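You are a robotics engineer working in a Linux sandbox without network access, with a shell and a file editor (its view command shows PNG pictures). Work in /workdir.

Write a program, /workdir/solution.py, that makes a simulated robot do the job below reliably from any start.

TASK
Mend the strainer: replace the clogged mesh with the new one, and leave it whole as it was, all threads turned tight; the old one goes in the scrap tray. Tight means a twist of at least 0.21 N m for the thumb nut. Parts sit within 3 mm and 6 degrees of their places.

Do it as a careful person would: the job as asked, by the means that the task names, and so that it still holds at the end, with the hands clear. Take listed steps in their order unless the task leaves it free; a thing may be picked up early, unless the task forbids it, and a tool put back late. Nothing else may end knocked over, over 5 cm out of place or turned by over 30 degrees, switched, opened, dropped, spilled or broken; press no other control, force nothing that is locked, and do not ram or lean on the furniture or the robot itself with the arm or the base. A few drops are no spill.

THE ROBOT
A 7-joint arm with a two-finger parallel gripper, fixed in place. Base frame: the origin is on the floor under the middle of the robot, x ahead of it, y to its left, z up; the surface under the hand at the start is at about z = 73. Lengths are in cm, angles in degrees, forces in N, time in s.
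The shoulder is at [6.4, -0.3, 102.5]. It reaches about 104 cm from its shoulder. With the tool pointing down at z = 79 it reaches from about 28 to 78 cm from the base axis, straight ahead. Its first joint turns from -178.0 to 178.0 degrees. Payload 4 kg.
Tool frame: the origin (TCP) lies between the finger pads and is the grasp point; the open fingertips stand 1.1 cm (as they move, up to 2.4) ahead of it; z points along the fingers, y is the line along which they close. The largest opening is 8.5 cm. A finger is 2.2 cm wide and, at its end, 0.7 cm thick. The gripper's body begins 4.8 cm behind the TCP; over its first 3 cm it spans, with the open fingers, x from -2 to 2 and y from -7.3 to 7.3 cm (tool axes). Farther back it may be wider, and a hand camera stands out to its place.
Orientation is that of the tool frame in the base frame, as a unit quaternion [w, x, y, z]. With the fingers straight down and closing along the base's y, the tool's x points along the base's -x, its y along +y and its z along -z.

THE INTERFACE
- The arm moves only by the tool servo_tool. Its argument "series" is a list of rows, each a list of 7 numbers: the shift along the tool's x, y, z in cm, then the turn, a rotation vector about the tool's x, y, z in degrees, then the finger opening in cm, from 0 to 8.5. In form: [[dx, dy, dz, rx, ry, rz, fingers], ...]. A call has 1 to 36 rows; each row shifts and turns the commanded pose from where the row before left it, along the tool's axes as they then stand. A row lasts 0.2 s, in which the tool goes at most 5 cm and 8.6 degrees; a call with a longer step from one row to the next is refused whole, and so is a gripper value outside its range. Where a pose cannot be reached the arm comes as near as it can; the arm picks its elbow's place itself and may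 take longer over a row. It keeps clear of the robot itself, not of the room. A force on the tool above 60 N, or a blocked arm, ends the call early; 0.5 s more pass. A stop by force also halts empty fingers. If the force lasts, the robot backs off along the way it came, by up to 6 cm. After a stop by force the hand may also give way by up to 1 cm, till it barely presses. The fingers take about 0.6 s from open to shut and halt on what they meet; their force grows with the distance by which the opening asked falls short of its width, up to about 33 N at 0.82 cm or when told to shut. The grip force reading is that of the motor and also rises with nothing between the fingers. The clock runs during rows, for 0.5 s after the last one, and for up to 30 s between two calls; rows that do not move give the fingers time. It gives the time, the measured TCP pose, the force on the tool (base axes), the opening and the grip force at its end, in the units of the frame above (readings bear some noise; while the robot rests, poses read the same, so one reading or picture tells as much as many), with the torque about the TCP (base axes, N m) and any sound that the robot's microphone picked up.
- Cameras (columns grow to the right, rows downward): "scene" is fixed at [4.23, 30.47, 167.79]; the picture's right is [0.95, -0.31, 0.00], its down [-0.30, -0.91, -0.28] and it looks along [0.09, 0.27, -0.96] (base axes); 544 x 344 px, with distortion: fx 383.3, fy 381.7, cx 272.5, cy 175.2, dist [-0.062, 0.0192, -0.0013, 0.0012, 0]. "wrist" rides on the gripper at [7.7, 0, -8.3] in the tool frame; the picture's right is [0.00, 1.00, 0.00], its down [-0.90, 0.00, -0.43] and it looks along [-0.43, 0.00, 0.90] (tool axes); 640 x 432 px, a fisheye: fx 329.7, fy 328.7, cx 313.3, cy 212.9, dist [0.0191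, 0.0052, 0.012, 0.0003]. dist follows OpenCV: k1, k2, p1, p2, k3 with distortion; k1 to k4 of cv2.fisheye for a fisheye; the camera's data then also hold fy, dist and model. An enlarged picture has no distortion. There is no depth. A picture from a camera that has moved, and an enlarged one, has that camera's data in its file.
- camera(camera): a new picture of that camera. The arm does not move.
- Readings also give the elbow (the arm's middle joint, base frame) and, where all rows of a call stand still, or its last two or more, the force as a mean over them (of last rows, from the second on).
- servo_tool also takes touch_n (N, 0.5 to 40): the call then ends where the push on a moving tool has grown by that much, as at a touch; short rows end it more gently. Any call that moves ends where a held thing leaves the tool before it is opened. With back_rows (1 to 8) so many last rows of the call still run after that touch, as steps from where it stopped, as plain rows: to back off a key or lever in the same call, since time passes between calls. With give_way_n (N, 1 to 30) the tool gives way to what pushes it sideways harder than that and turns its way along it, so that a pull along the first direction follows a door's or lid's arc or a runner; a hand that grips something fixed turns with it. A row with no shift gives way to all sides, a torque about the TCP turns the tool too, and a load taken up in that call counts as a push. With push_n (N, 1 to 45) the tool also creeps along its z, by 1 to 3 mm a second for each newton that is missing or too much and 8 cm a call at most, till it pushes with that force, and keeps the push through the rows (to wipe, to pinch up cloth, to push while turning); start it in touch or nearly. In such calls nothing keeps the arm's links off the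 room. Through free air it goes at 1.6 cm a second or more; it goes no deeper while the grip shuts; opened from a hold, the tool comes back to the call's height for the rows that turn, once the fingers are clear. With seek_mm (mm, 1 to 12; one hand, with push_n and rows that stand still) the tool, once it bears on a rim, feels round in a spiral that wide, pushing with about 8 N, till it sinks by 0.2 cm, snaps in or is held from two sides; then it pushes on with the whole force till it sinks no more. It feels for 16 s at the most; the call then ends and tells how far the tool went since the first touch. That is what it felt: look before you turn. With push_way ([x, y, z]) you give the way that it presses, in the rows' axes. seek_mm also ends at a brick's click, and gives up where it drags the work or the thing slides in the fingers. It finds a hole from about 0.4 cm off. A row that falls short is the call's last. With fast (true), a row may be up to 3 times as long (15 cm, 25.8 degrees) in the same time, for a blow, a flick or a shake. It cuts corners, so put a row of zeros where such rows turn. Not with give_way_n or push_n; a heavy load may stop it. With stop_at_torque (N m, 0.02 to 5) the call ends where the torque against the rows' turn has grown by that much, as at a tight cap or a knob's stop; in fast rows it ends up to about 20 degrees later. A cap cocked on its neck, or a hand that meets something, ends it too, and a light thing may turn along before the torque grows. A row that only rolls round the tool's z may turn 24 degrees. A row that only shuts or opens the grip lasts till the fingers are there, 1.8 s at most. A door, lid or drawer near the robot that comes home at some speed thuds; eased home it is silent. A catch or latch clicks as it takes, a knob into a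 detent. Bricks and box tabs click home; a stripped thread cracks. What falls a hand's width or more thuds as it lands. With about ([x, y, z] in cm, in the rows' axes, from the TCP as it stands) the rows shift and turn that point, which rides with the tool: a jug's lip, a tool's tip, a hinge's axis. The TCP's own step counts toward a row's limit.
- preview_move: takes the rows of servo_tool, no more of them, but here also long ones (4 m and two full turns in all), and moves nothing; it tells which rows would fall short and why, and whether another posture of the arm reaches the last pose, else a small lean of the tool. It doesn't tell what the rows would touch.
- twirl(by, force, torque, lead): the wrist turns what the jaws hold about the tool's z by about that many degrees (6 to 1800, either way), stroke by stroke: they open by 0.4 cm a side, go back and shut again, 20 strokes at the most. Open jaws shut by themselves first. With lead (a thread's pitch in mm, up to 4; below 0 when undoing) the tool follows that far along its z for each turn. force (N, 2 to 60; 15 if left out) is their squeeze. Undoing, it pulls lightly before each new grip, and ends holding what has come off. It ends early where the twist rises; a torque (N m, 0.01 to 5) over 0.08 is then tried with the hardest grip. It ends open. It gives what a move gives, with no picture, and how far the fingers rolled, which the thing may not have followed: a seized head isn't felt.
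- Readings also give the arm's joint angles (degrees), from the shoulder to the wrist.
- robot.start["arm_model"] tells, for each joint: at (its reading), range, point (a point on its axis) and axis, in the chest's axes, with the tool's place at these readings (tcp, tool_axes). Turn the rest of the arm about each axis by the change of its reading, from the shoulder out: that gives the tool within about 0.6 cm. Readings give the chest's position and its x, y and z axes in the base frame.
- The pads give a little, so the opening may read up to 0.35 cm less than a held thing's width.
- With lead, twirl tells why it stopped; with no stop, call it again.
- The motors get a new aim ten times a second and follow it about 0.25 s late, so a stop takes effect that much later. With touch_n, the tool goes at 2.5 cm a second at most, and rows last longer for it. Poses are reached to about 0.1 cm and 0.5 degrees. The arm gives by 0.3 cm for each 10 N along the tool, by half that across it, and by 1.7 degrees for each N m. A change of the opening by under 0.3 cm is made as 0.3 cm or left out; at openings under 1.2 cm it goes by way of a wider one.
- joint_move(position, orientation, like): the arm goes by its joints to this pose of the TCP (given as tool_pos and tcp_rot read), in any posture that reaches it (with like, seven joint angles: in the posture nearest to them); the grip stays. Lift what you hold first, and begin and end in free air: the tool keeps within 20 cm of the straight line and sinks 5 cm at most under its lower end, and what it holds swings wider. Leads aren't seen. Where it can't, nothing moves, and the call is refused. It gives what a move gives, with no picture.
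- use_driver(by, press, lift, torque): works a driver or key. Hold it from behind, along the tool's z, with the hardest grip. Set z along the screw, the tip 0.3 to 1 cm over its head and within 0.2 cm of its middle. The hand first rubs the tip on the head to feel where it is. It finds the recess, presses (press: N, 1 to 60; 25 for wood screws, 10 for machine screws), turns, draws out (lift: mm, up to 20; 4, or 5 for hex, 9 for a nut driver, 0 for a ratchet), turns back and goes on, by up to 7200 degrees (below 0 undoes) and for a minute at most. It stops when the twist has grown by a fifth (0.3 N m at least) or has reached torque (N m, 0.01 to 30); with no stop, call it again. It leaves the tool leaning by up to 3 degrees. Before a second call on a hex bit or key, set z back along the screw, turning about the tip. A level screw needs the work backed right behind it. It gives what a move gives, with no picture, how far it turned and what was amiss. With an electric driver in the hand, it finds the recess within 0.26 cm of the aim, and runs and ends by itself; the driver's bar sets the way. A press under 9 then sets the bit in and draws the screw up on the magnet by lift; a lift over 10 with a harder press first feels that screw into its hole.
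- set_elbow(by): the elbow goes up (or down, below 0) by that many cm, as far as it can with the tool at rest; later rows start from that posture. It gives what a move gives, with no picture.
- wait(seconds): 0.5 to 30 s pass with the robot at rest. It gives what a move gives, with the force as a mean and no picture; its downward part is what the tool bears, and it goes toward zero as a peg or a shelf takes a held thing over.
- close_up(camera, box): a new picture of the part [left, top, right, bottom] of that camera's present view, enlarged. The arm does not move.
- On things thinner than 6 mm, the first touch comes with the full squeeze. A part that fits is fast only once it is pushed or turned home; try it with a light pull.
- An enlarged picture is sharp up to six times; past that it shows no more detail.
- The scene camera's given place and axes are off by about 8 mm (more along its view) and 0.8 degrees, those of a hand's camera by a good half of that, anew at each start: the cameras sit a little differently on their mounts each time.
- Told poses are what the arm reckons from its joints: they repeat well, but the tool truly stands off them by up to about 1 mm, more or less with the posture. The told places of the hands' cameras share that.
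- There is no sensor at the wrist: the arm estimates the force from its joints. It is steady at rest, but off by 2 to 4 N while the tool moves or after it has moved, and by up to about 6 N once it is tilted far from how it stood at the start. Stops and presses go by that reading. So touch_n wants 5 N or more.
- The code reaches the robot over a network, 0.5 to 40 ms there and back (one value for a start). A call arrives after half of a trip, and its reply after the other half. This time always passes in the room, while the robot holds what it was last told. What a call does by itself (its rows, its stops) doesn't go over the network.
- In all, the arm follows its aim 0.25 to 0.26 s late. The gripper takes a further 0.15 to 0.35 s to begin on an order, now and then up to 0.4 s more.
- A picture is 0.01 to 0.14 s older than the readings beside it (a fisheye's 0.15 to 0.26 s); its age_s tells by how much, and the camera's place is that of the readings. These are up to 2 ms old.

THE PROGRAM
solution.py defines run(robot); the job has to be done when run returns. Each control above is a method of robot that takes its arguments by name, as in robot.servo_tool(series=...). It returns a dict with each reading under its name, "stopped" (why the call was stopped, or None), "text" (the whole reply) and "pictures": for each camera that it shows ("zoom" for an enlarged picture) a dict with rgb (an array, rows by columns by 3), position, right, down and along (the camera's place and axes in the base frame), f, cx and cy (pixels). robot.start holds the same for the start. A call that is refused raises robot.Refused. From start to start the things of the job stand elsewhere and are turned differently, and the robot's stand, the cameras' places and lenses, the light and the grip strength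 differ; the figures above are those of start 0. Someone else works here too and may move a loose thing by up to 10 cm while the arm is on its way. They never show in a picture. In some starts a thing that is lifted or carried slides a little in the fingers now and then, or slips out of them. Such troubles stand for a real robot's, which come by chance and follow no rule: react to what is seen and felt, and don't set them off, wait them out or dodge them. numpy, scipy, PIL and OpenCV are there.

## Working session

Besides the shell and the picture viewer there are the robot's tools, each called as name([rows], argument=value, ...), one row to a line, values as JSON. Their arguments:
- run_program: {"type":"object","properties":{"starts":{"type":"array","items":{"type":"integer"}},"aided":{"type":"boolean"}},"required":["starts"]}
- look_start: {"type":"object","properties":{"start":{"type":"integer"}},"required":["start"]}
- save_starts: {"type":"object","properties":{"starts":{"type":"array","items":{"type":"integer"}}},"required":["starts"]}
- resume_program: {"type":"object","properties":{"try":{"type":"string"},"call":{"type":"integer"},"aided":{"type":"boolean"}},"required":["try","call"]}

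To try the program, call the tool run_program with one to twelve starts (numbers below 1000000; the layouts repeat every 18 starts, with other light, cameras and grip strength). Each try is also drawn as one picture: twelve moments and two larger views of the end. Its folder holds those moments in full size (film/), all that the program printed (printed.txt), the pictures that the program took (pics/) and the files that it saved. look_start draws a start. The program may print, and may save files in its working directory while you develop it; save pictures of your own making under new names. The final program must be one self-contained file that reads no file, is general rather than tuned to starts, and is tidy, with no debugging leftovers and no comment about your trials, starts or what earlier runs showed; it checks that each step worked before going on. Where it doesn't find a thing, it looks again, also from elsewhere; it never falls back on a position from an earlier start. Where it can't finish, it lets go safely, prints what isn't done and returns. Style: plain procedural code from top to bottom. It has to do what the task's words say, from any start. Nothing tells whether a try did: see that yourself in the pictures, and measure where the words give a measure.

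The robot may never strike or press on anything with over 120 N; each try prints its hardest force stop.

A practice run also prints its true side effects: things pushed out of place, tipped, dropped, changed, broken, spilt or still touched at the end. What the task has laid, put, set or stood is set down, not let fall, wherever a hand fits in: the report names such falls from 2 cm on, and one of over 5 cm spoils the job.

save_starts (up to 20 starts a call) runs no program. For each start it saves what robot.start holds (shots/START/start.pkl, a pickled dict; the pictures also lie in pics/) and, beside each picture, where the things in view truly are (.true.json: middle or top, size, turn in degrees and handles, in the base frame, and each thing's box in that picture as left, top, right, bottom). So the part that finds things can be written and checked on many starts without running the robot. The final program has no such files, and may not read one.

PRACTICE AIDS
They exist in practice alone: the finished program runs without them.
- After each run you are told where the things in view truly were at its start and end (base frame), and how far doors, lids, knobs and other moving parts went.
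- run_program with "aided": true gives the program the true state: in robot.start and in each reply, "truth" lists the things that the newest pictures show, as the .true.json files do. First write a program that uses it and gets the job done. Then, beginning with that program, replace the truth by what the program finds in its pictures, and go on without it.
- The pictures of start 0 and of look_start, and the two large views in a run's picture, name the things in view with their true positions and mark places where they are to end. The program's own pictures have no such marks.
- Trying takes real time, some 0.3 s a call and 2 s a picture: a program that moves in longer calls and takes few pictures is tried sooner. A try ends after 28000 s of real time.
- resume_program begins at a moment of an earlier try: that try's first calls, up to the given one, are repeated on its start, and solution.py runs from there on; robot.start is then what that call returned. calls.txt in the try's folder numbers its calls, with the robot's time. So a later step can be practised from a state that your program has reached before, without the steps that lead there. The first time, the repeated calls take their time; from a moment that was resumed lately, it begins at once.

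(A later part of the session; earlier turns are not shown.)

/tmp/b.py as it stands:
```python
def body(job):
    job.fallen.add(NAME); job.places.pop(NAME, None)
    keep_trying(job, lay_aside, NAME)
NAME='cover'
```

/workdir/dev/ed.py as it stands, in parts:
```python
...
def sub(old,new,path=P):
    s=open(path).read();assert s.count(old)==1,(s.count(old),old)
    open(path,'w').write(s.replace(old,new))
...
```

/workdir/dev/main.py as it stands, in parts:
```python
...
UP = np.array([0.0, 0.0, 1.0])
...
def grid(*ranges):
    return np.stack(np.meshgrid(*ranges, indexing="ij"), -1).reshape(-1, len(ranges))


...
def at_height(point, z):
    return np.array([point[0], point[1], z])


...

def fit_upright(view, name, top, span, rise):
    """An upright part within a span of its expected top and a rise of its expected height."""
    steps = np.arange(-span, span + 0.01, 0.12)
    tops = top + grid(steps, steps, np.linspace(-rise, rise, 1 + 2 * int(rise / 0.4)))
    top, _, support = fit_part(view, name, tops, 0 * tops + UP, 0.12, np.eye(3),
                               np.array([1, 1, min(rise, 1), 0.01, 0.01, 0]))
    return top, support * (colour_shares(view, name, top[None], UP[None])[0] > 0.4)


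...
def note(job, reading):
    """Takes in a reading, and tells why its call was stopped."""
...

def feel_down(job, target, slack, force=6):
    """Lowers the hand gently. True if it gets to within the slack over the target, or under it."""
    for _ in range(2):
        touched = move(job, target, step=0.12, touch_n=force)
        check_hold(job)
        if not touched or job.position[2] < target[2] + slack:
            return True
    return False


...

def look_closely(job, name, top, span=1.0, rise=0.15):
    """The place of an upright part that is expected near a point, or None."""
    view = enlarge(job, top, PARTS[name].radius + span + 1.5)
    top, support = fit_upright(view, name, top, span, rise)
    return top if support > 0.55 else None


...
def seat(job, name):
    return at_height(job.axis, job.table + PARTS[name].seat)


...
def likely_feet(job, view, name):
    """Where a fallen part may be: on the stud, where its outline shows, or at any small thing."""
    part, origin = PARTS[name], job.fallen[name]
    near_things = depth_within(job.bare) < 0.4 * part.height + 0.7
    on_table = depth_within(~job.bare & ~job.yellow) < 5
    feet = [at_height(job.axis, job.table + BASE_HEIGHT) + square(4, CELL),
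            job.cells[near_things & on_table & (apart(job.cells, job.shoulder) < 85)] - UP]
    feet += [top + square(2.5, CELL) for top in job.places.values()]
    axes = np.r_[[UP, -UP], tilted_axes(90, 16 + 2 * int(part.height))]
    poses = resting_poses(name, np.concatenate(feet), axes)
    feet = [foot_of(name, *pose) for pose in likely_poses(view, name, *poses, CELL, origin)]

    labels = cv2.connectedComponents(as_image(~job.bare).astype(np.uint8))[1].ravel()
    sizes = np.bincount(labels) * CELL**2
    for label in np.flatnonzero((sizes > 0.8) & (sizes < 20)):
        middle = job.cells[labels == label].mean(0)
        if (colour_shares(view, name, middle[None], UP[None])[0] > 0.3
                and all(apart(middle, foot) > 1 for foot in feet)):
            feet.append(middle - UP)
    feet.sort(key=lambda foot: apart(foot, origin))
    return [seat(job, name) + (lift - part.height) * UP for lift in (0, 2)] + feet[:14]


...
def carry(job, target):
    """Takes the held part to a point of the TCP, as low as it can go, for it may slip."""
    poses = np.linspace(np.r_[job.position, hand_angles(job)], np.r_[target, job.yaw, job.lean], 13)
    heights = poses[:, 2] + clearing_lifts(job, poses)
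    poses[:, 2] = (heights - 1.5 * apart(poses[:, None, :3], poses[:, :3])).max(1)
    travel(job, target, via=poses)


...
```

```bash
cd /workdir && sed -n 880,1333p dev/main.py
```

```text
        if support > 0.55:
            job.hold, axis = frame.T @ (top - job.position), frame.T @ axis
            upright = np.degrees(np.arctan2(axis[0], -axis[2]))
            if abs(upright - job.lean) > 2:
                job.lean = job.upright = upright
            return


def tcp_for(job, top):
    """Where the TCP is when the held part's top is at a point."""
    return top - orientation(job.yaw, job.lean) @ job.hold


def pinch_point(name, top, axis):
    """Where a part is pinched: on its axis, near the top or, if it is upside down, the bottom."""
    height = PARTS[name].height
    depth = min(1.5, height / 2)
    return top - axis * (depth if axis[2] > -0.7 else height - depth)


def grip_position(job, name, top, axis):
    """Where the TCP takes a part, with the fingertips clear of what it rests on."""
    pinch, lean = pinch_point(name, top, axis), np.radians(job.lean)
    lowest = foot_of(name, top, axis)[2] + 0.1 + 2.35 * np.cos(lean) + 1.1 * abs(np.sin(lean))
    back = max(1.3, (lowest - pinch[2]) / np.cos(lean))
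    return pinch - back * orientation(job.yaw, job.lean)[:, 2]


def note_hold(job, name, top, axis):
    """Notes where the part's top is in the hand, and the lean at which it would be upright."""
    job.held, job.hold = name, job.rotation.T @ (top - job.position) * [1, 0, 1]
    x, _, z = job.rotation.T @ axis
    job.upright = (np.degrees(np.arctan2(x, -z)) + 90) % 360 - 90


def shut_on(job, name):
    set_fingers(job, PARTS[name].squeeze)
    if not grips(job, name):
        set_fingers(job, opening_for(name))
        raise Blocked(f"the fingers did not close on the {name}")


def grasp(job, name, top, axis):
    """Lowers the open hand onto a part, grips it and lifts it."""
    position = grip_position(job, name, top, axis)
    travel(job, position + 3 * UP)
    if not feel_down(job, position, 0.35, force=7):
        raise Blocked(f"something is in the way of gripping the {name}")
    shut_on(job, name)
    note_hold(job, name, top, axis)
    lift(job)


def leans_for(name):
    """The leans at which an upright part is held."""
    return [0.0] if name == "nut" else [0.0, 12.0, 24.0, 36.0, -15.0]


def look_again(job, name, top, axis):
    """The top and axis of a fallen part, seen from near by."""
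    top, axis, support = look_at_fallen(job, name, foot_of(name, top, axis), axis)
    if support < 0.5:
        raise Setback(f"the {name} is no longer where it was seen")
    return top, axis


def pick_up_standing(job, name, top, axis, goal):
    """Takes a part that was seen about upright, in a way that also reaches its goal."""
    choose_turn(job, name, pinch_point(name, top, axis), ROLLS, leans_for(name), goal)
    job.gap = opening_for(name)
    sink(job, top + HOVER * UP)
    seen = look_closely(job, name, top, span=1.2, rise=1.0 if name in job.fallen else 0.5)
    if seen is not None:
        job.places[name] = levelled(job, name, seen, UP)
        grasp(job, name, job.places[name], UP)
    elif name in job.fallen:
        grasp(job, name, *look_again(job, name, top, axis))
    else:
        raise Setback(f"the {name} is no longer where it was seen")


def pick_up_fallen(job, name, top, axis):
    """Takes a part across its axis, with its top toward the camera, so that leaning rights it.

    For reach or room the grip may be askew: the closing fingers then turn the part into line."""
    def aim(top, axis, skew):
        heading = np.degrees(np.arctan2(axis[1], axis[0])) + skew
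        roll = np.clip((heading - yaw_at(job, top, 0)) % 360 - 180, -165, 165)
        merit = choose_turn(job, name, pinch_point(name, top, axis),
                            [roll] if axis[2] > -0.95 else ROLLS, [LEAST_LEAN, -10, 5, 20, 35])
        return merit - 0.04 * abs(skew)

    ends = [(top, axis)]
    if not PARTS[name].underside and axis[2] < 0.15:
        ends.append((top - PARTS[name].height * axis, -axis))
    ways = [(*end, skew) for end in ends for skew in (0, -12, 12, -25, 25)]
    top, axis, skew = max(ways, key=lambda way: aim(*way))
    aim(top, axis, skew)
    job.gap = opening_for(name)
    above = grip_position(job, name, top, axis) + 7 * UP
    if overreach(job, above, orientation(job.yaw, job.lean)) > 1:
        raise Blocked(f"the {name} lies out of reach")
    sink(job, above)
    grasp(job, name, *look_again(job, name, top, axis))


def drag_clear(job, name, top, axis):
    """Draws a part that can't be gripped where it lies toward the open, under the shut fingers."""
    foot = foot_of(name, top, axis)
    survey(job, foot)
    distance = apart(job.cells, foot)
    ground = max(job.bare, job.yellow, key=lambda cells: cells[distance < 6].sum())
    room = np.where(distance < 9, depth_within(ground) - 0.2 * awkwardness(job, 45), -np.inf)
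    way = at_height(job.cells[room.argmax()] - foot, 0)
    crest = foot + 2 * standoff(name, axis) * UP
    crest -= (1 - abs(axis[2])) * PARTS[name].radius * unit(way)
    choose_turn(job, name, crest + UP, ROLLS, [0.0, -15.0, 15.0, 30.0, 45.0])
    job.gap = 0.0
    position = crest - FINGERTIPS * orientation(job.yaw, job.lean)[:, 2]
    sink(job, position + 2 * UP)
    if move(job, position - 1.5 * UP, step=0.12, touch_n=7):
        move(job, job.position + 0.75 * way, step=0.3, push_n=7,
             push_way=(job.rotation.T @ -UP).tolist())
    travel(job, job.position + 4 * UP)


def pick_up(job, name, goal):
    """Finds a part and takes it as it lies. A fallen one that can't be got at is dragged clear."""
    top, axis = locate(job, name)
    job.misses.append(foot_of(name, top, axis))
    try:
        if axis[2] < 0.97:
            pick_up_fallen(job, name, top, axis)
        elif name == "nut" and apart(top, job.axis) < 0.8:
            unscrew_nut(job)
        else:
            pick_up_standing(job, name, top, axis, goal)
    except Blocked:
        if name in job.fallen and apart(foot_of(name, top, axis), job.axis) > 1.5:
            drag_clear(job, name, top, axis)
        raise
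    job.misses.clear()


def clearing_lifts(job, poses):
    """How much higher than each pose the hand and the held part pass over what is on the table."""
    part, columns = PARTS[job.held], obstacles(job, job.held)
    ends = np.r_[circle(part.radius, 8), circle(part.radius, 8) - part.height * UP]
    shape = np.r_[hand_points(2 * part.radius), job.hold + ends @ orientation(0, job.upright)]
    heights, lifts = np.minimum(columns[:, 2], job.table + STUD_TOP), []
    for pose in poses:
        points = pose[:3] + shape @ orientation(*pose[3:]).T
        below = np.where(apart(points[:, None], columns) < 2.7, heights, job.table).max(1)
        lifts.append(max((below + HEADROOM - points[:, 2]).max(), 0))
    return np.array(lifts)


def lift(job):
    """Draws the held part straight up until it is clear of everything, the stud included."""
    pose = np.r_[job.position, hand_angles(job)]
    travel(job, job.position + clearing_lifts(job, [pose])[0] * UP)


def carry(job, target):
    """Takes the held part to a point of the TCP, as low as it can go, for it may slip."""
    poses = np.linspace(np.r_[job.position, hand_angles(job)], np.r_[target, job.yaw, job.lean], 13)
    heights = poses[:, 2] + clearing_lifts(job, poses)
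    poses[:, 2] = (heights - 1.5 * apart(poses[:, None, :3], poses[:, :3])).max(1)
    travel(job, target, via=poses)


def carry_to(job, top, height):
    """Brings the held part's top to a height over its place, and sees how it then sits."""
    choose_turn(job, job.held, pinch_point(job.held, top, UP), ROLLS, [job.upright])
    carry(job, tcp_for(job, at_height(top, height)))
    measure_hold(job)


def release(job, top):
    name, job.held = job.held, None
    job.places[name] = top
    job.fallen.pop(name, None)
    set_fingers(job, opening_for(name))
    travel(job, at_height(job.position, top[2] + HOVER + 1))


def touch_down(job, top, slack):
    """Lowers the held part until it or the fingers touch, within a slack of its place."""
    if not feel_down(job, tcp_for(job, top - UP), 1 + slack, force=6.5):
        lift(job)
        survey(job, job.axis)
        raise Setback(f"something is in the way of setting the {job.held} down")


def set_down(job, foot):
    """Stands the held part on a point of the table or the tray."""
    name = job.held
    top = foot + PARTS[name].height * UP
    carry_to(job, top, top[2] + 3.5)
    touch_down(job, top, 0.5)
    release(job, top)
    if look_closely(job, name, top, rise=0.5) is None:
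        raise Setback(f"the {name} does not stand where it was put")


def turn_and_lay(job):
    """Sets the held part down in the open, turned toward upright as far as the hand can lean."""
    name, gripped = job.held, job.lean
    foot = free_spot(job, name, nearest=52)
    lean = next(job.upright - tilt for tilt in (0, 90, 180, 270)
                if job.upright - tilt < MOST_LEAN + 12)
    choose_turn(job, name, foot + 2 * UP, ROLLS[np.abs(ROLLS) < 50],
                [np.clip(lean, LEAST_LEAN, MOST_LEAN)])
    lean, job.lean = job.lean, gripped
    carry(job, at_height(foot, job.position[2]))
    job.lean = lean
    axis = orientation(job.yaw, lean - job.upright) @ -UP
    top = foot - foot_of(name, 0, axis)
    carry(job, tcp_for(job, top + 3.5 * UP))
    touch_down(job, top, 1.8)
    job.held, job.fallen[name] = None, foot
    job.places.pop(name, None)
    set_fingers(job, opening_for(name))
    travel(job, job.position + 5 * UP)
    job.lean = 0.0
    travel(job, job.position + 2 * UP)


def fetch(job, name, goal):
    """Gets a part into the hand, upright. A fallen one is first stood up, turn by turn."""
    for _ in range(7):
        if job.held != name:
            pick_up(job, name, goal)
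        if min(leans_for(name)) - 6 < job.upright < max(leans_for(name)) + 6:
            return
        turn_and_lay(job)
    raise Setback(f"the {name} could not be stood up")


def lower_onto_stud(job, top, slack):
    """Threads the held part over the stud, down to a place. True if it gets there."""
    name = job.held
    entry = job.table + STUD_TOP + PARTS[name].height
    travel(job, tcp_for(job, at_height(top, entry + 0.9)))
    travel(job, tcp_for(job, at_height(top, entry + 0.5)))
    if name == "cover":
        for height in (top[2] + 5, top[2] + 3, top[2] + 2.2):
            if move(job, tcp_for(job, at_height(top, height)), step=0.4, touch_n=9):
                break
        check_hold(job)
        measure_hold(job)
    goal = tcp_for(job, top - 0.5 * UP)
    if feel_down(job, goal, 0.5 + slack, force=7):
        return True
    for _ in range(2):
        down = (job.rotation.T @ -UP).tolist()
        note(job, job.robot.servo_tool(series=[[0, 0, 0, 0, 0, 0, job.gap]] * 2,
                                       push_n=10, seek_mm=5, push_way=down))
        check_hold(job)
        measure_hold(job)
        height = tcp_for(job, top)[2]
        if job.position[2] < height + slack or feel_down(
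                job, at_height(job.position, height - 0.5), 0.5 + slack, force=7):
            return True
    return False


def keep_trying(job, step, *arguments):
    """Does a step, and begins it anew after a setback, unless the same one keeps coming."""
    setbacks = []
    while True:
        try:
            return step(job, *arguments)
        except (Setback, job.robot.Refused) as setback:
            setbacks.append(str(setback))
            limit = 15 if "slipped" in setbacks[-1] else 2 if "not found" in setbacks[-1] else 5
            if setbacks.count(setbacks[-1]) >= limit or len(setbacks) >= 30:
                raise


# ---------------------------------------------------------------------------- the steps

def pull_test(job):
    """Pulls lightly on the gripped nut. True if it comes along, false if its thread holds it."""
    height = job.position[2]
    move(job, job.position + 0.4 * UP, step=0.1)
    if job.position[2] > height + 0.25:
        return True
    move(job, job.position - 0.4 * UP, step=0.1)
    return False


def straddle_nut(job, height):
    """Centres the open fingers on the nut, with the TCP at a height."""
    job.yaw, job.lean = yaw_at(job, job.axis, 0), 0.0
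    set_fingers(job, NUT_OPENING)
    for _ in range(2):
        travel(job, at_height(job.axis, height))


def unscrew_nut(job):
    """Turns the nut off its thread, and lifts it."""
    job.yaw, job.lean = yaw_at(job, job.axis, 0), 0.0
    travel(job, seat(job, "nut") + (HOVER + 1) * UP)
    height = lowest = seat(job, "nut")[2] + NUT_GRIP
    for _ in range(6):
        straddle_nut(job, height)
        stopped = note(job, job.robot.twirl(by=-800, force=25, lead=-10 * PITCH))
        job.yaw = hand_angles(job)[0]
        if "come off" not in stopped:
            height = np.clip(job.position[2], lowest, lowest + 0.8)
            straddle_nut(job, height)
        shut_on(job, "nut")
        note_hold(job, "nut", job.position - NUT_GRIP * UP, UP)
        if pull_test(job):
            return lift(job)
        job.held = None
        set_fingers(job, NUT_OPENING)
    raise Setback("the nut does not come off")


def lay_aside(job, name):
    fetch(job, name, None)
    set_down(job, free_spot(job, name))


def discard(job, name):
    tray = find_tray(job)
    if name in job.fallen and not job.held:
        top, axis = locate(job, name)
        if apart(foot_of(name, top, axis), tray) < 5 and abs(axis[2]) < 0.1:
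            job.places[name] = foot_of(name, top, axis) + 2 * standoff(name, axis) * UP
            del job.fallen[name]
            return
    fetch(job, name, tray)
    set_down(job, tray)
    if apart(find_tray(job), job.places[name]) > 3:
        raise Setback(f"the {name} is not in the tray")


def refit(job, name):
    top = seat(job, name)
    fetch(job, name, top)
    carry_to(job, top, carry_height(job, name))
    if not lower_onto_stud(job, top, 0.3):
        lift(job)
        set_down(job, free_spot(job, name))
        raise Setback(f"the {name} does not go onto its seat")
    release(job, top)
    seen = look_closely(job, name, top, span=0.6, rise=1.0)
    if seen is None or np.linalg.norm(seen - top) > 0.45:
        raise Setback(f"the {name} does not sit on its seat")


def start_nut(job):
    """Sets the nut on the stud and turns it, without letting go, until the thread holds it."""
    top = seat(job, "nut") + 0.8 * UP
    fetch(job, "nut", top)
    carry_to(job, top, carry_height(job, "nut"))
    for shift in np.concatenate([np.zeros((2, 3)), circle(0.15, 4), circle(0.28, 6)]):
        job.yaw = yaw_at(job, top, 140)
        travel(job, tcp_for(job, top + shift + 1.2 * UP))
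        measure_hold(job)
        travel(job, tcp_for(job, top + shift + 0.8 * UP))
        travel(job, tcp_for(job, top + shift + 0.45 * UP))
        feel_down(job, tcp_for(job, top + shift - 0.5 * UP), 0.8)
        job.yaw -= 280
        move(job, job.position - (0.1 + PITCH * 280 / 360) * UP)
        check_hold(job)
        if not pull_test(job):
            job.held, job.places["nut"] = None, top
            return
        travel(job, job.position + 0.8 * UP)
    raise Setback("the nut does not take on its thread")


def twist_nut(job):
    """Grips the nut and turns it on in small steps. Returns the greatest twist it bore at rest."""
    idle, twist = job.reading["torque"][2], 0.0
    shut_on(job, "nut")
    for _ in range(24):
        note(job, job.robot.servo_tool(series=[[0, 0, 0, 0, 0, 2.0, job.gap]]))
        twist = max(twist, job.reading["torque"][2] - idle)
        if twist > TIGHT + 2 * TORQUE_ERROR:
            break
    set_fingers(job, NUT_OPENING)
    return twist


def tighten_nut(job):
    """Runs the nut down, then measures its twist and sees that it sits on the cover."""
    top = seat(job, "nut")
    height = min(job.position[2], top[2] + NUT_GRIP + 0.8)
    for _ in range(6):
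        straddle_nut(job, height)
        stopped = note(job, job.robot.twirl(by=1800, force=20, lead=10 * PITCH,
                                            torque=TIGHT + TORQUE_ERROR))
        height = max(job.position[2], top[2] + NUT_GRIP)
        if "torque" in stopped:
            break
    straddle_nut(job, height)
    if twist_nut(job) < TIGHT + TORQUE_ERROR:
        raise Setback("the nut is not tight")
    travel(job, top + HOVER * UP)
    seen = look_closely(job, "nut", top, span=0.6, rise=1.0)
    if seen is None or seen[2] > top[2] + 0.35:
        raise Setback("the nut is not down on the cover")


def withdraw(job):
    """Sets down whatever is still held, and takes the hand clear."""
    try:
        if job.held:
            lift(job)
            turn_and_lay(job)
        rise(job, job.table + 25)
    except (Setback, job.robot.Refused) as trouble:
        print(f"The hand could not be cleared: {trouble}.")


def run(robot):
    start = robot.start
    job = SimpleNamespace(robot=robot, table=TABLE_GUESS, axis=None, places={}, held=None, gap=8.5,
                          fallen={}, misses=[], camera_error=np.zeros(7), table_tint=None)
    note(job, start)
    job.shoulder = np.add(start["chest position"], start["arm_model"]["point"][0]) * [1, 1, 0]
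    job.shoulder[2] = start["chest position"][2] + start["arm_model"]["point"][1][2]
    picture = start["pictures"]["wrist"]
    job.lens = dict(picture, position=job.rotation.T @ (picture["position"] - job.position))
    for key in ("right", "down", "along"):
        job.lens[key] = job.rotation.T @ picture[key]

    steps = [
        ("find the strainer", find_strainer),
        ("measure the strainer", calibrate),
        ("find the new mesh", locate, "new mesh"),
        ("take off the nut", lay_aside, "nut"),
        ("take off the cover", lay_aside, "cover"),
        ("take off the retainer", lay_aside, "retainer"),
        ("put the clogged mesh in the tray", discard, "old mesh"),
        ("fit the new mesh", refit, "new mesh"),
        ("refit the retainer", refit, "retainer"),
        ("refit the cover", refit, "cover"),
        ("start the nut on its thread", start_nut),
        ("tighten the nut", tighten_nut),
    ]
    try:
        while steps:
            keep_trying(job, *steps[0][1:])
            steps.pop(0)
        print("The strainer is mended.")
    except (Setback, robot.Refused) as trouble:
        print(f"Stopped: {trouble}. Not done: {', '.join(step[0] for step in steps)}.")
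    withdraw(job)
```

```bash
cd /workdir && ls; ls dev; cat dev/trace.py; cat dev/body_rec.py; cat dev/resume.py; cat dev/ed.py; ls -d tries/* 2>/dev/null | tail -20
```

```text
__pycache__
dev
pics
runs
shots
solution.py
start0
aided.py
b.py
body_data.py
body_rec.py
body_tq.py
build.sh
chaos.py
chaos.sh
col.py
col2.py
drops.py
ed.py
explore_head.py
lg.sh
lib.py
ls.sh
lt.sh
m.png
m1.png
main.py
main_new.py
main_v1.py
main_v2.py
main_v3.py
main_v4.py
main_v5.py
mont.py
pp.py
resume.py
sheet.py
sheet0.png
sheet1.png
t_69.py
t_82.py
t_any.py
t_cal.py
t_fall.py
t_fit.py
t_fit2.py
t_isl.py
t_near.py
t_near2.py
t_near3.py
t_near4.py
t_scene.py
trace.py
view.py
vis.py


# ============================================================ development wrapper
import sys, pickle as _pk, time as _time, traceback as _tb
_LOG = open('log.txt', 'w')
_SH = []
_ST = dict(T={}, step='', job=None, sb=[])
_NM = {'nut': 'thumb nut', 'cover': 'strainer cover', 'retainer': 'mesh retainer', 'old mesh': 'clogged mesh', 'new mesh': 'new mesh'}
np.set_printoptions(precision=2, suppress=True, linewidth=200)
def _log(*a):
    print(*a, file=_LOG); _LOG.flush()
def _brief(r):
    T = {t['name']: t for t in r.get('truth', [])}
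    _ST['T'].update(T)
    return ' '.join('%s%s/%s/%s' % (k, T[n].get('centre', T[n].get('top')), T[n]['yaw'], T[n].get('tilt')) for k, n in (('N', 'thumb nut'), ('C', 'strainer cover'), ('R', 'mesh retainer'), ('O', 'clogged mesh'), ('M', 'new mesh'), ('T', 'scrap')) if n in T).replace(', ', ',')
def _ttop(name):
    t = _ST['T'].get(_NM[name])
    return None if not t else np.array([*t['centre'][:2], t['centre'][2] + PARTS[name].height / 2])
class _Proxy:
    def __init__(s, r):
        s._r = r; s.start = r.start; s.Refused = r.Refused; s.n = 0; s.last = ''
    def __getattr__(s, k):
        f = getattr(s._r, k)
        def g(**kw):
            r = f(**kw); s.n += 1
            opts = {a: b for a, b in kw.items() if a not in ('series', 'like', 'orientation', 'camera')}
            if 'series' in kw: opts['n'] = len(kw['series'])
            if k in ('camera', 'close_up'):
                p = dict(list(r['pictures'].values())[0]); j = _ST['job']
                p['rgb'] = cv2.imencode('.jpg', p['rgb'], [cv2.IMWRITE_JPEG_QUALITY, 95])[1]
                _SH.append(dict(tag='%d %s' % (s.n, _ST['step']), pic=p, truth=r.get('truth'), p=j.position, R=j.rotation, err=j.camera_error, tint=j.table_tint, held=j.held, table=j.table, axis=j.axis, places=dict(j.places), shoulder=j.shoulder))
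                _log('  #%d' % s.n, k, opts)
            else:
                extra = {a: r[a] for a in r if a in ('heard', 'fingers rolled', 'strokes') or a.startswith('out of') or a.startswith('the tool went')}
                _log('  #%d' % s.n, k[:5], opts, 't', r['time_s'], r['tool_pos'], 'F', r['wrist_force'], 'tz', r['torque'][2], 'gap', r['finger_gap'], r['finger_force'], 'q', [round(a) for a in r['joint angles']], (r['stopped'] or '')[:75], extra or '')
                if 'heard' in r: _ST['sb'].append('heard %s #%d' % (r['heard'], s.n))
            b = _brief(r)
            if b != s.last: _log('        ', b); s.last = b
            return r
        return g
def _wrap(name, after=None, step=False):
    f = globals()[name]
    def g(*a, **kw):
        if step:
            _ST['job'] = a[0]; _ST['step'] = ' '.join([name, *map(str, a[1:])]); _log('=====', _ST['step'])
        t = _time.process_time()
        try: out = f(*a, **kw)
        except Setback as e:
            if step: _log('!!!!! setback', e); _ST['sb'].append('%s #%d' % (e, a[0].robot.n))
            raise
        if after and not (name == 'fit_part' and sys._getframe(1).f_code.co_name == 'fit_resting'): _log('   >', name, after(out, *a), 'cpu %.1f' % (_time.process_time() - t))
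        return out
    globals()[name] = g
def _err(name, top):
    t = _ttop(name)
    return '' if t is None else 'err %s' % (top - t)
for _n in ('find_strainer', 'calibrate', 'lay_aside', 'discard', 'refit', 'start_nut', 'tighten_nut', 'withdraw'):
    _wrap(_n, step=True)
_wrap('fit_part', lambda o, v, n, *a: '%s top %s axis %s sup %.2f col %.2f %s' % (n, o[0], o[1], o[2], colour_shares(v, n, o[0][None], o[1][None])[0], _err(n, o[0])))
_wrap('solve_camera', lambda o, *a: '%s %s %.2f %s' % (o[0], o[1], o[2], _err('cover', o[1])))
_wrap('likely_places', lambda o, v, n, *a: '%s %s' % (n, [p[:2].round(1).tolist() for p in o]))
_wrap('choose_turn', lambda o, j, n, top, *a: '%s roll %.0f lean %.0f' % (n, j.yaw - yaw_at(j, top, 0), j.lean))
_wrap('measure_hold', lambda o, j: 'hold %s lean %.1f' % (j.hold, j.lean))
_wrap('look_at_fallen', lambda o, j, n, *a: '%s foot %s axis %s sup %.2f' % (n, foot_of(n, o[0], o[1]), o[1], o[2]))
_wrap('likely_feet', lambda o, j, v, n: '%s %s' % (n, [p.round(1).tolist() for p in o[2:]]))
_wrap('note_hold', lambda o, j, *a: 'hold %s upright %.0f' % (j.hold, j.upright))
_wrap('turn_and_lay', lambda o, *a: '')
_wrap('clearing_lifts', lambda o, j, P: np.round(np.array(P)[:, 2] + o - j.table, 1))
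_wrap('drag_clear', lambda o, *a: _ST['sb'].append('dragged') or '')
_wrap('free_spot', lambda o, *a: o)
_wrap('find_tray', lambda o, *a: o)
_wrap('pull_test', lambda o, *a: o)
_wrap('twist_nut', lambda o, *a: _ST['sb'].append('twist %.2f' % o) or o)
_run = run
def run(robot):
    p = _Proxy(robot); _brief(robot.start)
    try: _run(p)
    except Exception: print(_tb.format_exc()[-900:])
    finally:
        _pk.dump(_SH, open('shots.pkl', 'wb'))
        print('calls', p.n, '; '.join(_ST['sb'])[:900])
def body(job):
    job.fallen[NAME] = job.position; job.places.pop(NAME, None)
    keep_trying(job, lay_aside, NAME)
"""usage: resume.py RUN CALL body.py  -> solution.py that restores the job as of that call and runs body(job)"""
import sys,pickle,base64,numpy as np,re
from scipy.spatial.transform import Rotation
run,call,body=sys.argv[1],int(sys.argv[2]),sys.argv[3]
S=pickle.load(open('/workdir/runs/%s/shots.pkl'%run,'rb'))
n=int(run.split('start')[-1])
s=[x for x in S if int(x['tag'].split()[0])<=call][-1]
f=[x for x in S if x['pic'].get('model')=='fisheye'][0]
lens={k:v for k,v in f['pic'].items() if k!='rgb'}
lens['position']=f['R'].T@(np.array(lens['position'])-f['p'])
for k in ('right','down','along'): lens[k]=f['R'].T@np.array(lens[k])
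if 'shoulder' in s: sh=s['shoulder']
else:
    st=pickle.load(open('/workdir/shots/%d/start.pkl'%n,'rb'))
    sh=np.add(st["chest position"], st["arm_model"]["point"][0]) * [1, 1, 0]; sh[2]=st["chest position"][2] + st["arm_model"]["point"][1][2]
def plain(v):
    if isinstance(v,np.ndarray): return 'np.array(%r)'%v.tolist()
    if isinstance(v,dict): return '{'+', '.join('%r: %s'%(k,plain(x)) for k,x in v.items())+'}'
    if isinstance(v,np.floating): return repr(float(v))
    return repr(v)
state=dict(table=s['table'],axis=s['axis'],places=s['places'],camera_error=s['err'],table_tint=s['tint'],shoulder=sh,lens=lens)
src=open('/workdir/dev/main.py').read()+open('/workdir/dev/trace.py').read()+'\n'+open(body).read()+'''

def _run(robot):
    job = SimpleNamespace(robot=robot, held=None, fallen={}, misses=[], **%s)
    job.lens['rgb'] = np.zeros((432, 640, 3), np.uint8)
    robot.n = %d
    _ST['job'] = job
    note(job, robot.start)
    job.gap = min(8.5, robot.start['finger_gap'])
    job.yaw, job.lean = hand_angles(job)
    body(job)
'''%(plain(state),call)
open('/workdir/solution.py','w').write(src);compile(src,'s','exec');print('built',s['tag'],list(s['places']))
import re
P='/workdir/dev/main.py'
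def sub(old,new,path=P):
    s=open(path).read();assert s.count(old)==1,(s.count(old),old)
    open(path,'w').write(s.replace(old,new))
def func(name,new,path=P):
    s=open(path).read()
    m=re.search(r'^def %s\(.*?(?=^\S|\Z)'%name+'',s[s.index('def %s('%name):],re.S|re.M) if 0 else None
    a=s.index('\ndef %s('%name)+1
    m=re.search(r'\n\n\n(?=\S)',s[a:]);b=a+m.end() if m else len(s)
    new=new.strip('\n')
    open(path,'w').write(s[:a]+(new+('\n\n\n' if m else '\n') if new else '')+s[b:])
```

```bash
cd /workdir && ls runs | tail -20; cat dev/b.py; cat runs/036*/printed.txt; grep -n "set_e\|#" runs/036*/log.txt | cut -c1-260 | head -60
```

```text
033_start106
033_start107
033_start108
033_start109
033_start110
033_start111
034_start72
034_start82
034_start83
034_start84
034_start85
034_start86
034_start87
034_start88
034_start89
034_start90
034_start91
034_start93
035_start83
036_start83
def q(job, tag): print(tag, [round(a) for a in job.reading['joint angles']], job.position.round(1), hand_angles(job).round(), job.reading['elbow'], job.reading['time_s'], job.reading['finger_gap'], (job.reading.get('stopped') or '')[:80], [v[:150] for k, v in job.reading.items() if k.startswith('out of')])
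def body(job):
    q(job, 'start')
    job.gap = 0.0
    for by in (2, 4):
        note(job, job.robot.set_elbow(by=by)); q(job, 'elbow %d' % by)
    job.lean = 20
    move(job, np.array([41.21, 44.14, 84.94])); q(job, 'lean20')
    for by in (3, 10, 30):
        note(job, job.robot.set_elbow(by=by)); q(job, 'elbow %d' % by)
    job.lean = 70
    move(job, np.array([41.21, 44.14, 84.94])); q(job, 'lean70')
    note(job, job.robot.set_elbow(by=30)); q(job, 'elbow')
start [39, 76, -71, 40, 63, 109, -9] [41.7 45.4 84. ] [247. -20.] [38.41, 24.71, 113.1] 414.5 5.71  []
elbow 2 [39, 74, -62, 40, 56, 106, -8] [41.8 45.4 84. ] [247. -20.] [37.7, 24.79, 114.79] 415.9 5.71  []
elbow 4 [43, 69, -42, 40, 39, 100, -2] [41.6 45.4 83.8] [247. -20.] [35.2, 26.11, 117.91] 417.6 5.71  []
lean20 [20, 44, -45, 99, 47, 33, -21] [41.4 44.1 85. ] [247.  20.] [33.6, 9.29, 132.9] 419.9 5.71  []
elbow 3 [30, 39, -28, 100, 26, 27, -4] [41.3 44.1 85.1] [247.  20.] [29.2, 12.4, 135.31] 421.5 5.71  []
elbow 10 [33, 38, -22, 100, 17, 26, 4] [41.4 44.1 85.1] [247.  20.] [27.71, 13.6, 135.89] 422.7 5.71  ['row 1']
elbow 30 [39, 36, -13, 100, 4, 25, 15] [41.4 44.1 85.1] [247.  20.] [25.69, 15.22, 136.39] 424.0 5.71  ['row 1']
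lean70 [10, 64, -36, 133, 22, -64, 36] [41.2 44.2 84.9] [247.  70.] [43.2, 5.71, 121.39] 426.6 5.71  []
elbow [28, 56, -11, 134, 28, -74, 13] [41.2 44.2 84.9] [247.  70.] [37.09, 15.81, 126.0] 428.2 5.71  ['row 1']
calls 113 
1:  #106 set_e {'by': 2} t 415.9 [41.75, 45.43, 83.98] F [0.0, -1.4, -1.4] tz -0.01 gap 5.71 31.0 q [39, 74, -62, 40, 56, 106, -8]  
2:  #107 set_e {'by': 4} t 417.6 [41.61, 45.4, 83.8] F [-0.3, -0.1, -2.6] tz 0.14 gap 5.71 31.2 q [43, 69, -42, 40, 39, 100, -2]  
3:  #108 servo {'n': 9} t 419.9 [41.37, 44.12, 85.05] F [1.4, -1.3, -1.4] tz 0.23 gap 5.71 31.0 q [20, 44, -45, 99, 47, 33, -21]  
4:  #109 set_e {'by': 3} t 421.5 [41.34, 44.14, 85.1] F [1.3, -0.2, -2.3] tz 0.21 gap 5.71 31.1 q [30, 39, -28, 100, 26, 27, -4]  
5:  #110 set_e {'by': 10} t 422.7 [41.35, 44.13, 85.09] F [1.4, 0.5, -1.5] tz 0.19 gap 5.71 30.8 q [33, 38, -22, 100, 17, 26, 4]  {'out of reach, approached as far as the arm can': 'row 1'}
6:  #111 set_e {'by': 30} t 424.0 [41.35, 44.13, 85.1] F [1.1, -0.8, -0.4] tz 0.13 gap 5.71 30.6 q [39, 36, -13, 100, 4, 25, 15]  {'out of reach, approached as far as the arm can': 'row 1'}
7:  #112 servo {'n': 10} t 426.6 [41.19, 44.15, 84.93] F [1.6, -0.8, -1.3] tz 0.19 gap 5.71 31.0 q [10, 64, -36, 133, 22, -64, 36]  
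8:  #113 set_e {'by': 30} t 428.2 [41.18, 44.17, 84.92] F [1.5, -0.3, -2.6] tz 0.09 gap 5.71 31.3 q [28, 56, -11, 134, 28, -74, 13]  {'out of reach, approached as far as the arm can': 'row 1'}
```

```bash
cd /workdir/dev && python - <<'E'
from ed import *
sub('''def feel_down(job, target, slack, force=6):''','''def raise_elbow(job):
    """Swings the elbow up in small steps, so that it stays high when the hand leans far."""
    for _ in range(6):
        if abs(job.reading["joint angles"][2]) > 25:
            note(job, job.robot.set_elbow(by=3))


def feel_down(job, target, slack, force=6):''')
sub('''    carry(job, at_height(foot, job.position[2]))
    job.lean = lean
''','''    carry(job, at_height(foot, job.position[2]))
    raise_elbow(job)
    job.lean = lean
''')
# names that shadowed functions
sub('''def fit_upright(view, name, top, span, rise):
    """An upright part within a span of its expected top and a rise of its expected height."""
    steps = np.arange(-span, span + 0.01, 0.12)
    tops = top + grid(steps, steps, np.linspace(-rise, rise, 1 + 2 * int(rise / 0.4)))''','''def fit_upright(view, name, top, span, leeway):
    """An upright part within a span of its expected top and a leeway of its expected height."""
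    steps = np.arange(-span, span + 0.01, 0.12)
    tops = top + grid(steps, steps, np.linspace(-leeway, leeway, 1 + 2 * int(leeway / 0.4)))''')
sub('np.array([1, 1, min(rise, 1), 0.01, 0.01, 0]))','np.array([1, 1, min(leeway, 1), 0.01, 0.01, 0]))')
sub('def look_closely(job, name, top, span=1.0, rise=0.15):','def look_closely(job, name, top, span=1.0, leeway=0.5):')
sub('fit_upright(view, name, top, span, rise)\n    return','fit_upright(view, name, top, span, leeway)\n    return')
s=open(P).read()
s=s.replace(', rise=0.5)',')').replace(' rise=',' leeway=')
s=s.replace("[seat(job, name) + (lift - part.height) * UP for lift in (0, 2)]","[seat(job, name) + (perch - part.height) * UP for perch in (0, 2)]")
open(P,'w').write(s)
E
grep -n "look_closely(\|leeway" main.py; awk 'length>100' main.py; cd ..; grep -n "#9[0-9] \|#10[0-9] \|#8[0-9] \|=====\|!!!" runs/034_start83/log.txt | cut -c1-220 | head -50
```

```text
351:def fit_upright(view, name, top, span, leeway):
352:    """An upright part within a span of its expected top and a leeway of its expected height."""
354:    tops = top + grid(steps, steps, np.linspace(-leeway, leeway, 1 + 2 * int(leeway / 0.4)))
356:                               np.array([1, 1, min(leeway, 1), 0.01, 0.01, 0]))
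583:def look_closely(job, name, top, span=1.0, leeway=0.5):
586:    top, support = fit_upright(view, name, top, span, leeway)
649:            top = look_closely(job, "cover", place, span=1.0, leeway=2.5)
785:            top = None if is_taken(job, name, place) else look_closely(job, name, place)
958:    seen = look_closely(job, name, top, span=1.2, leeway=1.0 if name in job.fallen else 0.5)
1088:    if look_closely(job, name, top) is None:
1237:    seen = look_closely(job, name, top, span=0.6, leeway=1.0)
1292:    seen = look_closely(job, "nut", top, span=0.6, leeway=1.0)
1:===== find_strainer
11:===== calibrate
43:===== lay_aside nut
111:===== lay_aside cover
129:  #80 servo {'n': 2} t 350.4 [56.0, 38.94, 85.11] F [1.6, -0.2, -2.0] tz 0.01 gap 5.54 35.4 q [36, 54, -6, 57, 5, 69, -2]  
133:  #81 servo {'n': 12} t 353.4 [56.0, 38.99, 96.86] F [1.4, -0.5, -0.8] tz -0.02 gap 5.54 36.0 q [36, 50, -6, 44, 4, 87, -2]  
139:  #82 servo {'n': 14} t 356.9 [49.36, 41.47, 94.09] F [0.5, -0.2, 0.2] tz 0.02 gap 6.01 0.0 q [40, 45, -7, 59, 5, 77, -3]  {'heard': 'thud'}
141:  #83 servo {'n': 2} t 358.8 [49.37, 41.47, 94.09] F [0.5, -0.2, 0.3] tz 0.01 gap 0.0 27.9 q [40, 45, -7, 59, 5, 77, -3]  
142:  #84 wait {'seconds': 2} t 361.4 [49.37, 41.47, 94.09] F [0.4, -0.2, 0.3] tz 0.01 gap 0.0 28.1 q [40, 45, -7, 59, 5, 77, -3]  
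143:!!!!! setback the cover slipped out of the fingers
144:===== lay_aside cover
145:  #85 servo {'n': 4} t 362.7 [49.37, 41.41, 97.02] F [2.2, 0.1, -0.3] tz 0.03 gap 8.51 0.1 q [39, 35, -8, 74, 6, 60, -3]  
146:  #86 servo {'n': 7} t 364.6 [42.02, 34.61, 110.91] F [2.6, 0.0, -0.2] tz 0.04 gap 8.51 0.0 q [37, 17, -10, 76, 4, 75, -3]  
147:  #87 camera {}
150:  #88 close_up {'box': [291, 3, 437, 148]}
152:  #89 close_up {'box': [291, 0, 443, 152]}
154:  #90 close_up {'box': [113, 0, 235, 121]}
156:  #91 close_up {'box': [67, 0, 182, 115]}
158:  #92 close_up {'box': [69, 0, 182, 112]}
160:  #93 servo {'n': 6} t 376.2 [41.56, 48.34, 111.0] F [1.2, -0.7, -1.2] tz 0.12 gap 8.51 0.0 q [48, 33, -12, 52, 7, 84, -4]  
161:  #94 camera {}
162:  #95 close_up {'box': [141, 0, 271, 129]}
170:  #96 servo {'touch_n': 12, 'n': 36} t 385.9 [41.2, 55.99, 103.27] F [1.6, -1.1, -0.2] tz 0.07 gap 7.85 0.0 q [56, 65, -66, 4, 63, 114, -65]  {'out of reach, approached as far as the arm can': 'row 23 (row 23: joint 
171:  #97 servo {'touch_n': 12, 'n': 16} t 389.6 [38.48, 60.29, 97.22] F [1.4, -0.2, -0.3] tz 0.15 gap 7.85 0.1 q [38, 63, -73, 44, 52, 85, -127]  
172:  #98 servo {'touch_n': 12, 'n': 29} t 396.0 [40.96, 66.71, 84.54] F [1.2, -0.5, -0.3] tz 0.11 gap 7.85 0.0 q [40, 72, -63, 45, 53, 66, -163]  
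173:  #99 servo {'n': 3} t 397.1 [40.86, 66.7, 84.02] F [1.2, -1.2, -0.9] tz 0.17 gap 7.85 0.1 q [40, 72, -63, 46, 53, 65, -163]  
174:  #100 close_up {'box': [169, 34, 501, 366]}
176:  #101 servo {'n': 3} t 398.5 [40.95, 66.86, 80.06] F [1.5, -0.4, -1.4] tz 0.21 gap 7.85 0.0 q [40, 76, -63, 46, 55, 62, -164]  
177:  #102 servo {'touch_n': 7, 'n': 26} t 404.2 [41.07, 66.91, 77.0] F [0.9, 0.2, 0.5] tz 0.19 gap 7.85 0.0 q [40, 78, -61, 48, 56, 59, -164]  
178:  #103 servo {'n': 2} t 406.0 [41.02, 66.89, 77.16] F [1.3, -1.4, 2.6] tz 0.1 gap 5.84 35.6 q [40, 78, -61, 48, 56, 59, -164]  
182:  #104 servo {'n': 8} t 408.2 [41.02, 66.92, 84.01] F [0.7, -0.8, -1.7] tz 0.24 gap 5.84 35.3 q [41, 73, -64, 44, 54, 66, -163]  
187:  #105 servo {'n': 28} t 414.5 [41.75, 45.39, 83.98] F [0.6, -0.3, -1.9] tz 0.04 gap 5.78 31.5 q [39, 76, -70, 40, 63, 109, -9]  
190:  #106 servo {'n': 28} t 420.8 [41.21, 44.14, 84.94] F [2.5, -0.2, -2.4] tz 0.3 gap 5.78 31.7 q [-12, 100, -78, 132, 173, 56, -80]  
192:  #107 servo {'touch_n': 6.5, 'n': 36} t 426.4 [41.24, 44.19, 82.51] F [2.5, -0.4, 0.6] tz 0.27 gap 5.78 31.3 q [-12, 106, -78, 131, 175, 57, -74] stopped in row 26: the force on the tool changed by as much as was as
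194:  #108 servo {'n': 2} t 427.8 [41.24, 44.19, 82.5] F [2.3, -0.4, -0.1] tz 0.29 gap 7.85 0.1 q [-12, 106, -78, 131, 175, 57, -74]  
196:  #109 servo {'n': 4} t 429.1 [41.27, 44.15, 87.55] F [1.1, 0.2, -3.0] tz 0.06 gap 7.85 0.0 q [-11, 98, -83, 133, 166, 58, -76]  
251:===== lay_aside retainer
287:===== discard old mesh
330:===== refit new mesh
358:!!!!! setback the new mesh slipped out of the fingers
359:===== refit new mesh
416:!!!!! setback the new mesh slipped out of the fingers
417:===== refit new mesh
508:!!!!! setback the new mesh slipped out of the fingers
509:===== refit new mesh
572:===== refit retainer
598:!!!!! setback the retainer slipped out of the fingers
599:===== refit retainer
649:===== refit cover
697:===== start_nut
```

```bash
cd /workdir && cat dev/chaos.sh dev/chaos.py dev/ls.sh dev/lg.sh; cp dev/main.py dev/main_v6.py
```

```text
#!/bin/sh
# usage: chaos.sh SEED MAXDROPS nut cover retainer old new
cd /workdir && cat dev/main.py dev/trace.py dev/chaos.py > solution.py && echo "SEED, MAXDROPS, CHANCE = $1, $2, dict(zip(PARTS, ($3, $4, $5, $6, $7)))" >> solution.py && python -m py_compile solution.py && echo built


# ---- practice only: lets go of the carried part now and then, to exercise the recovery
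_plain_getattr = _Proxy.__getattr__
_CH = dict(rng=None, drops=0)
def _chaos_getattr(s, k):
    g = _plain_getattr(s, k)
    if k != 'servo_tool': return g
    if _CH['rng'] is None:
        _CH['rng'] = np.random.default_rng(int(s.start['pictures']['scene']['rgb'].sum()) + SEED)
    def h(**kw):
        job, rng, rows = _ST['job'], _CH['rng'], kw['series']
        way = sum(np.linalg.norm(r[:3]) for r in rows)
        if (job and job.held and way > 3 and 'touch_n' not in kw and _CH['drops'] < MAXDROPS
                and rng.random() < CHANCE[job.held] * way / 15):
            _CH['drops'] += 1
            moving = [r for r in rows if any(r[:6])]
            n = int(rng.integers(0, len(moving)))
            wide = 2 * PARTS[job.held].radius + 0.4
            _log('@@@@@ drop', job.held); _ST['sb'].append('DROP')
            g(series=(moving[:n] + [r[:6] + [wide] for r in moving[n:n + 4]] + [[0] * 6 + [wide]] * 2)[-36:])
            return dict(g(series=[[0] * 6 + [job.gap]] * 2), stopped='the held thing left the tool')
        return g(**kw)
    return h
_Proxy.__getattr__ = _chaos_getattr
#!/bin/sh
# short log: decisions, touches and truth of one part letter (optional)
grep -v "close_up\|camera {}" /workdir/runs/$1/log.txt | awk -v a="$2" -v b="$3" 'BEGIN{p=(a=="")} /^  #/{n=substr($1,2)+0; p=(a==""||(n>=a&&n<=b))} p' | grep "^=\|^!\|^   >\|stopped\|reach\|heard" | grep -v "look_at_fallen.*sup 0.[0-4]\|look_at_fallen.*sup -0" | sed -e 's/ cpu [0-9.]*//' -e 's/stopped in row \([0-9]*\): the force on the tool.*/TOUCH \1/' | cut -c1-200
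#!/bin/sh
# usage: lg.sh run from to
grep -v '^         [A-Z]\[' /workdir/runs/$1/log.txt | awk -v a="#$2" -v b="#$3" '$1==a{p=1} $1==b{p=0} p' | grep -v close_up | sed -e 's/ cpu [0-9.]*//' -e 's/stopped in row \([0-9]*\): the force on the tool.*/TOUCH \1/' | cut -c1-190
```

```bash
cd /workdir && sh dev/chaos.sh 11 3 0.08 0.25 0.08 0.15 0.2
```

```text
built
```

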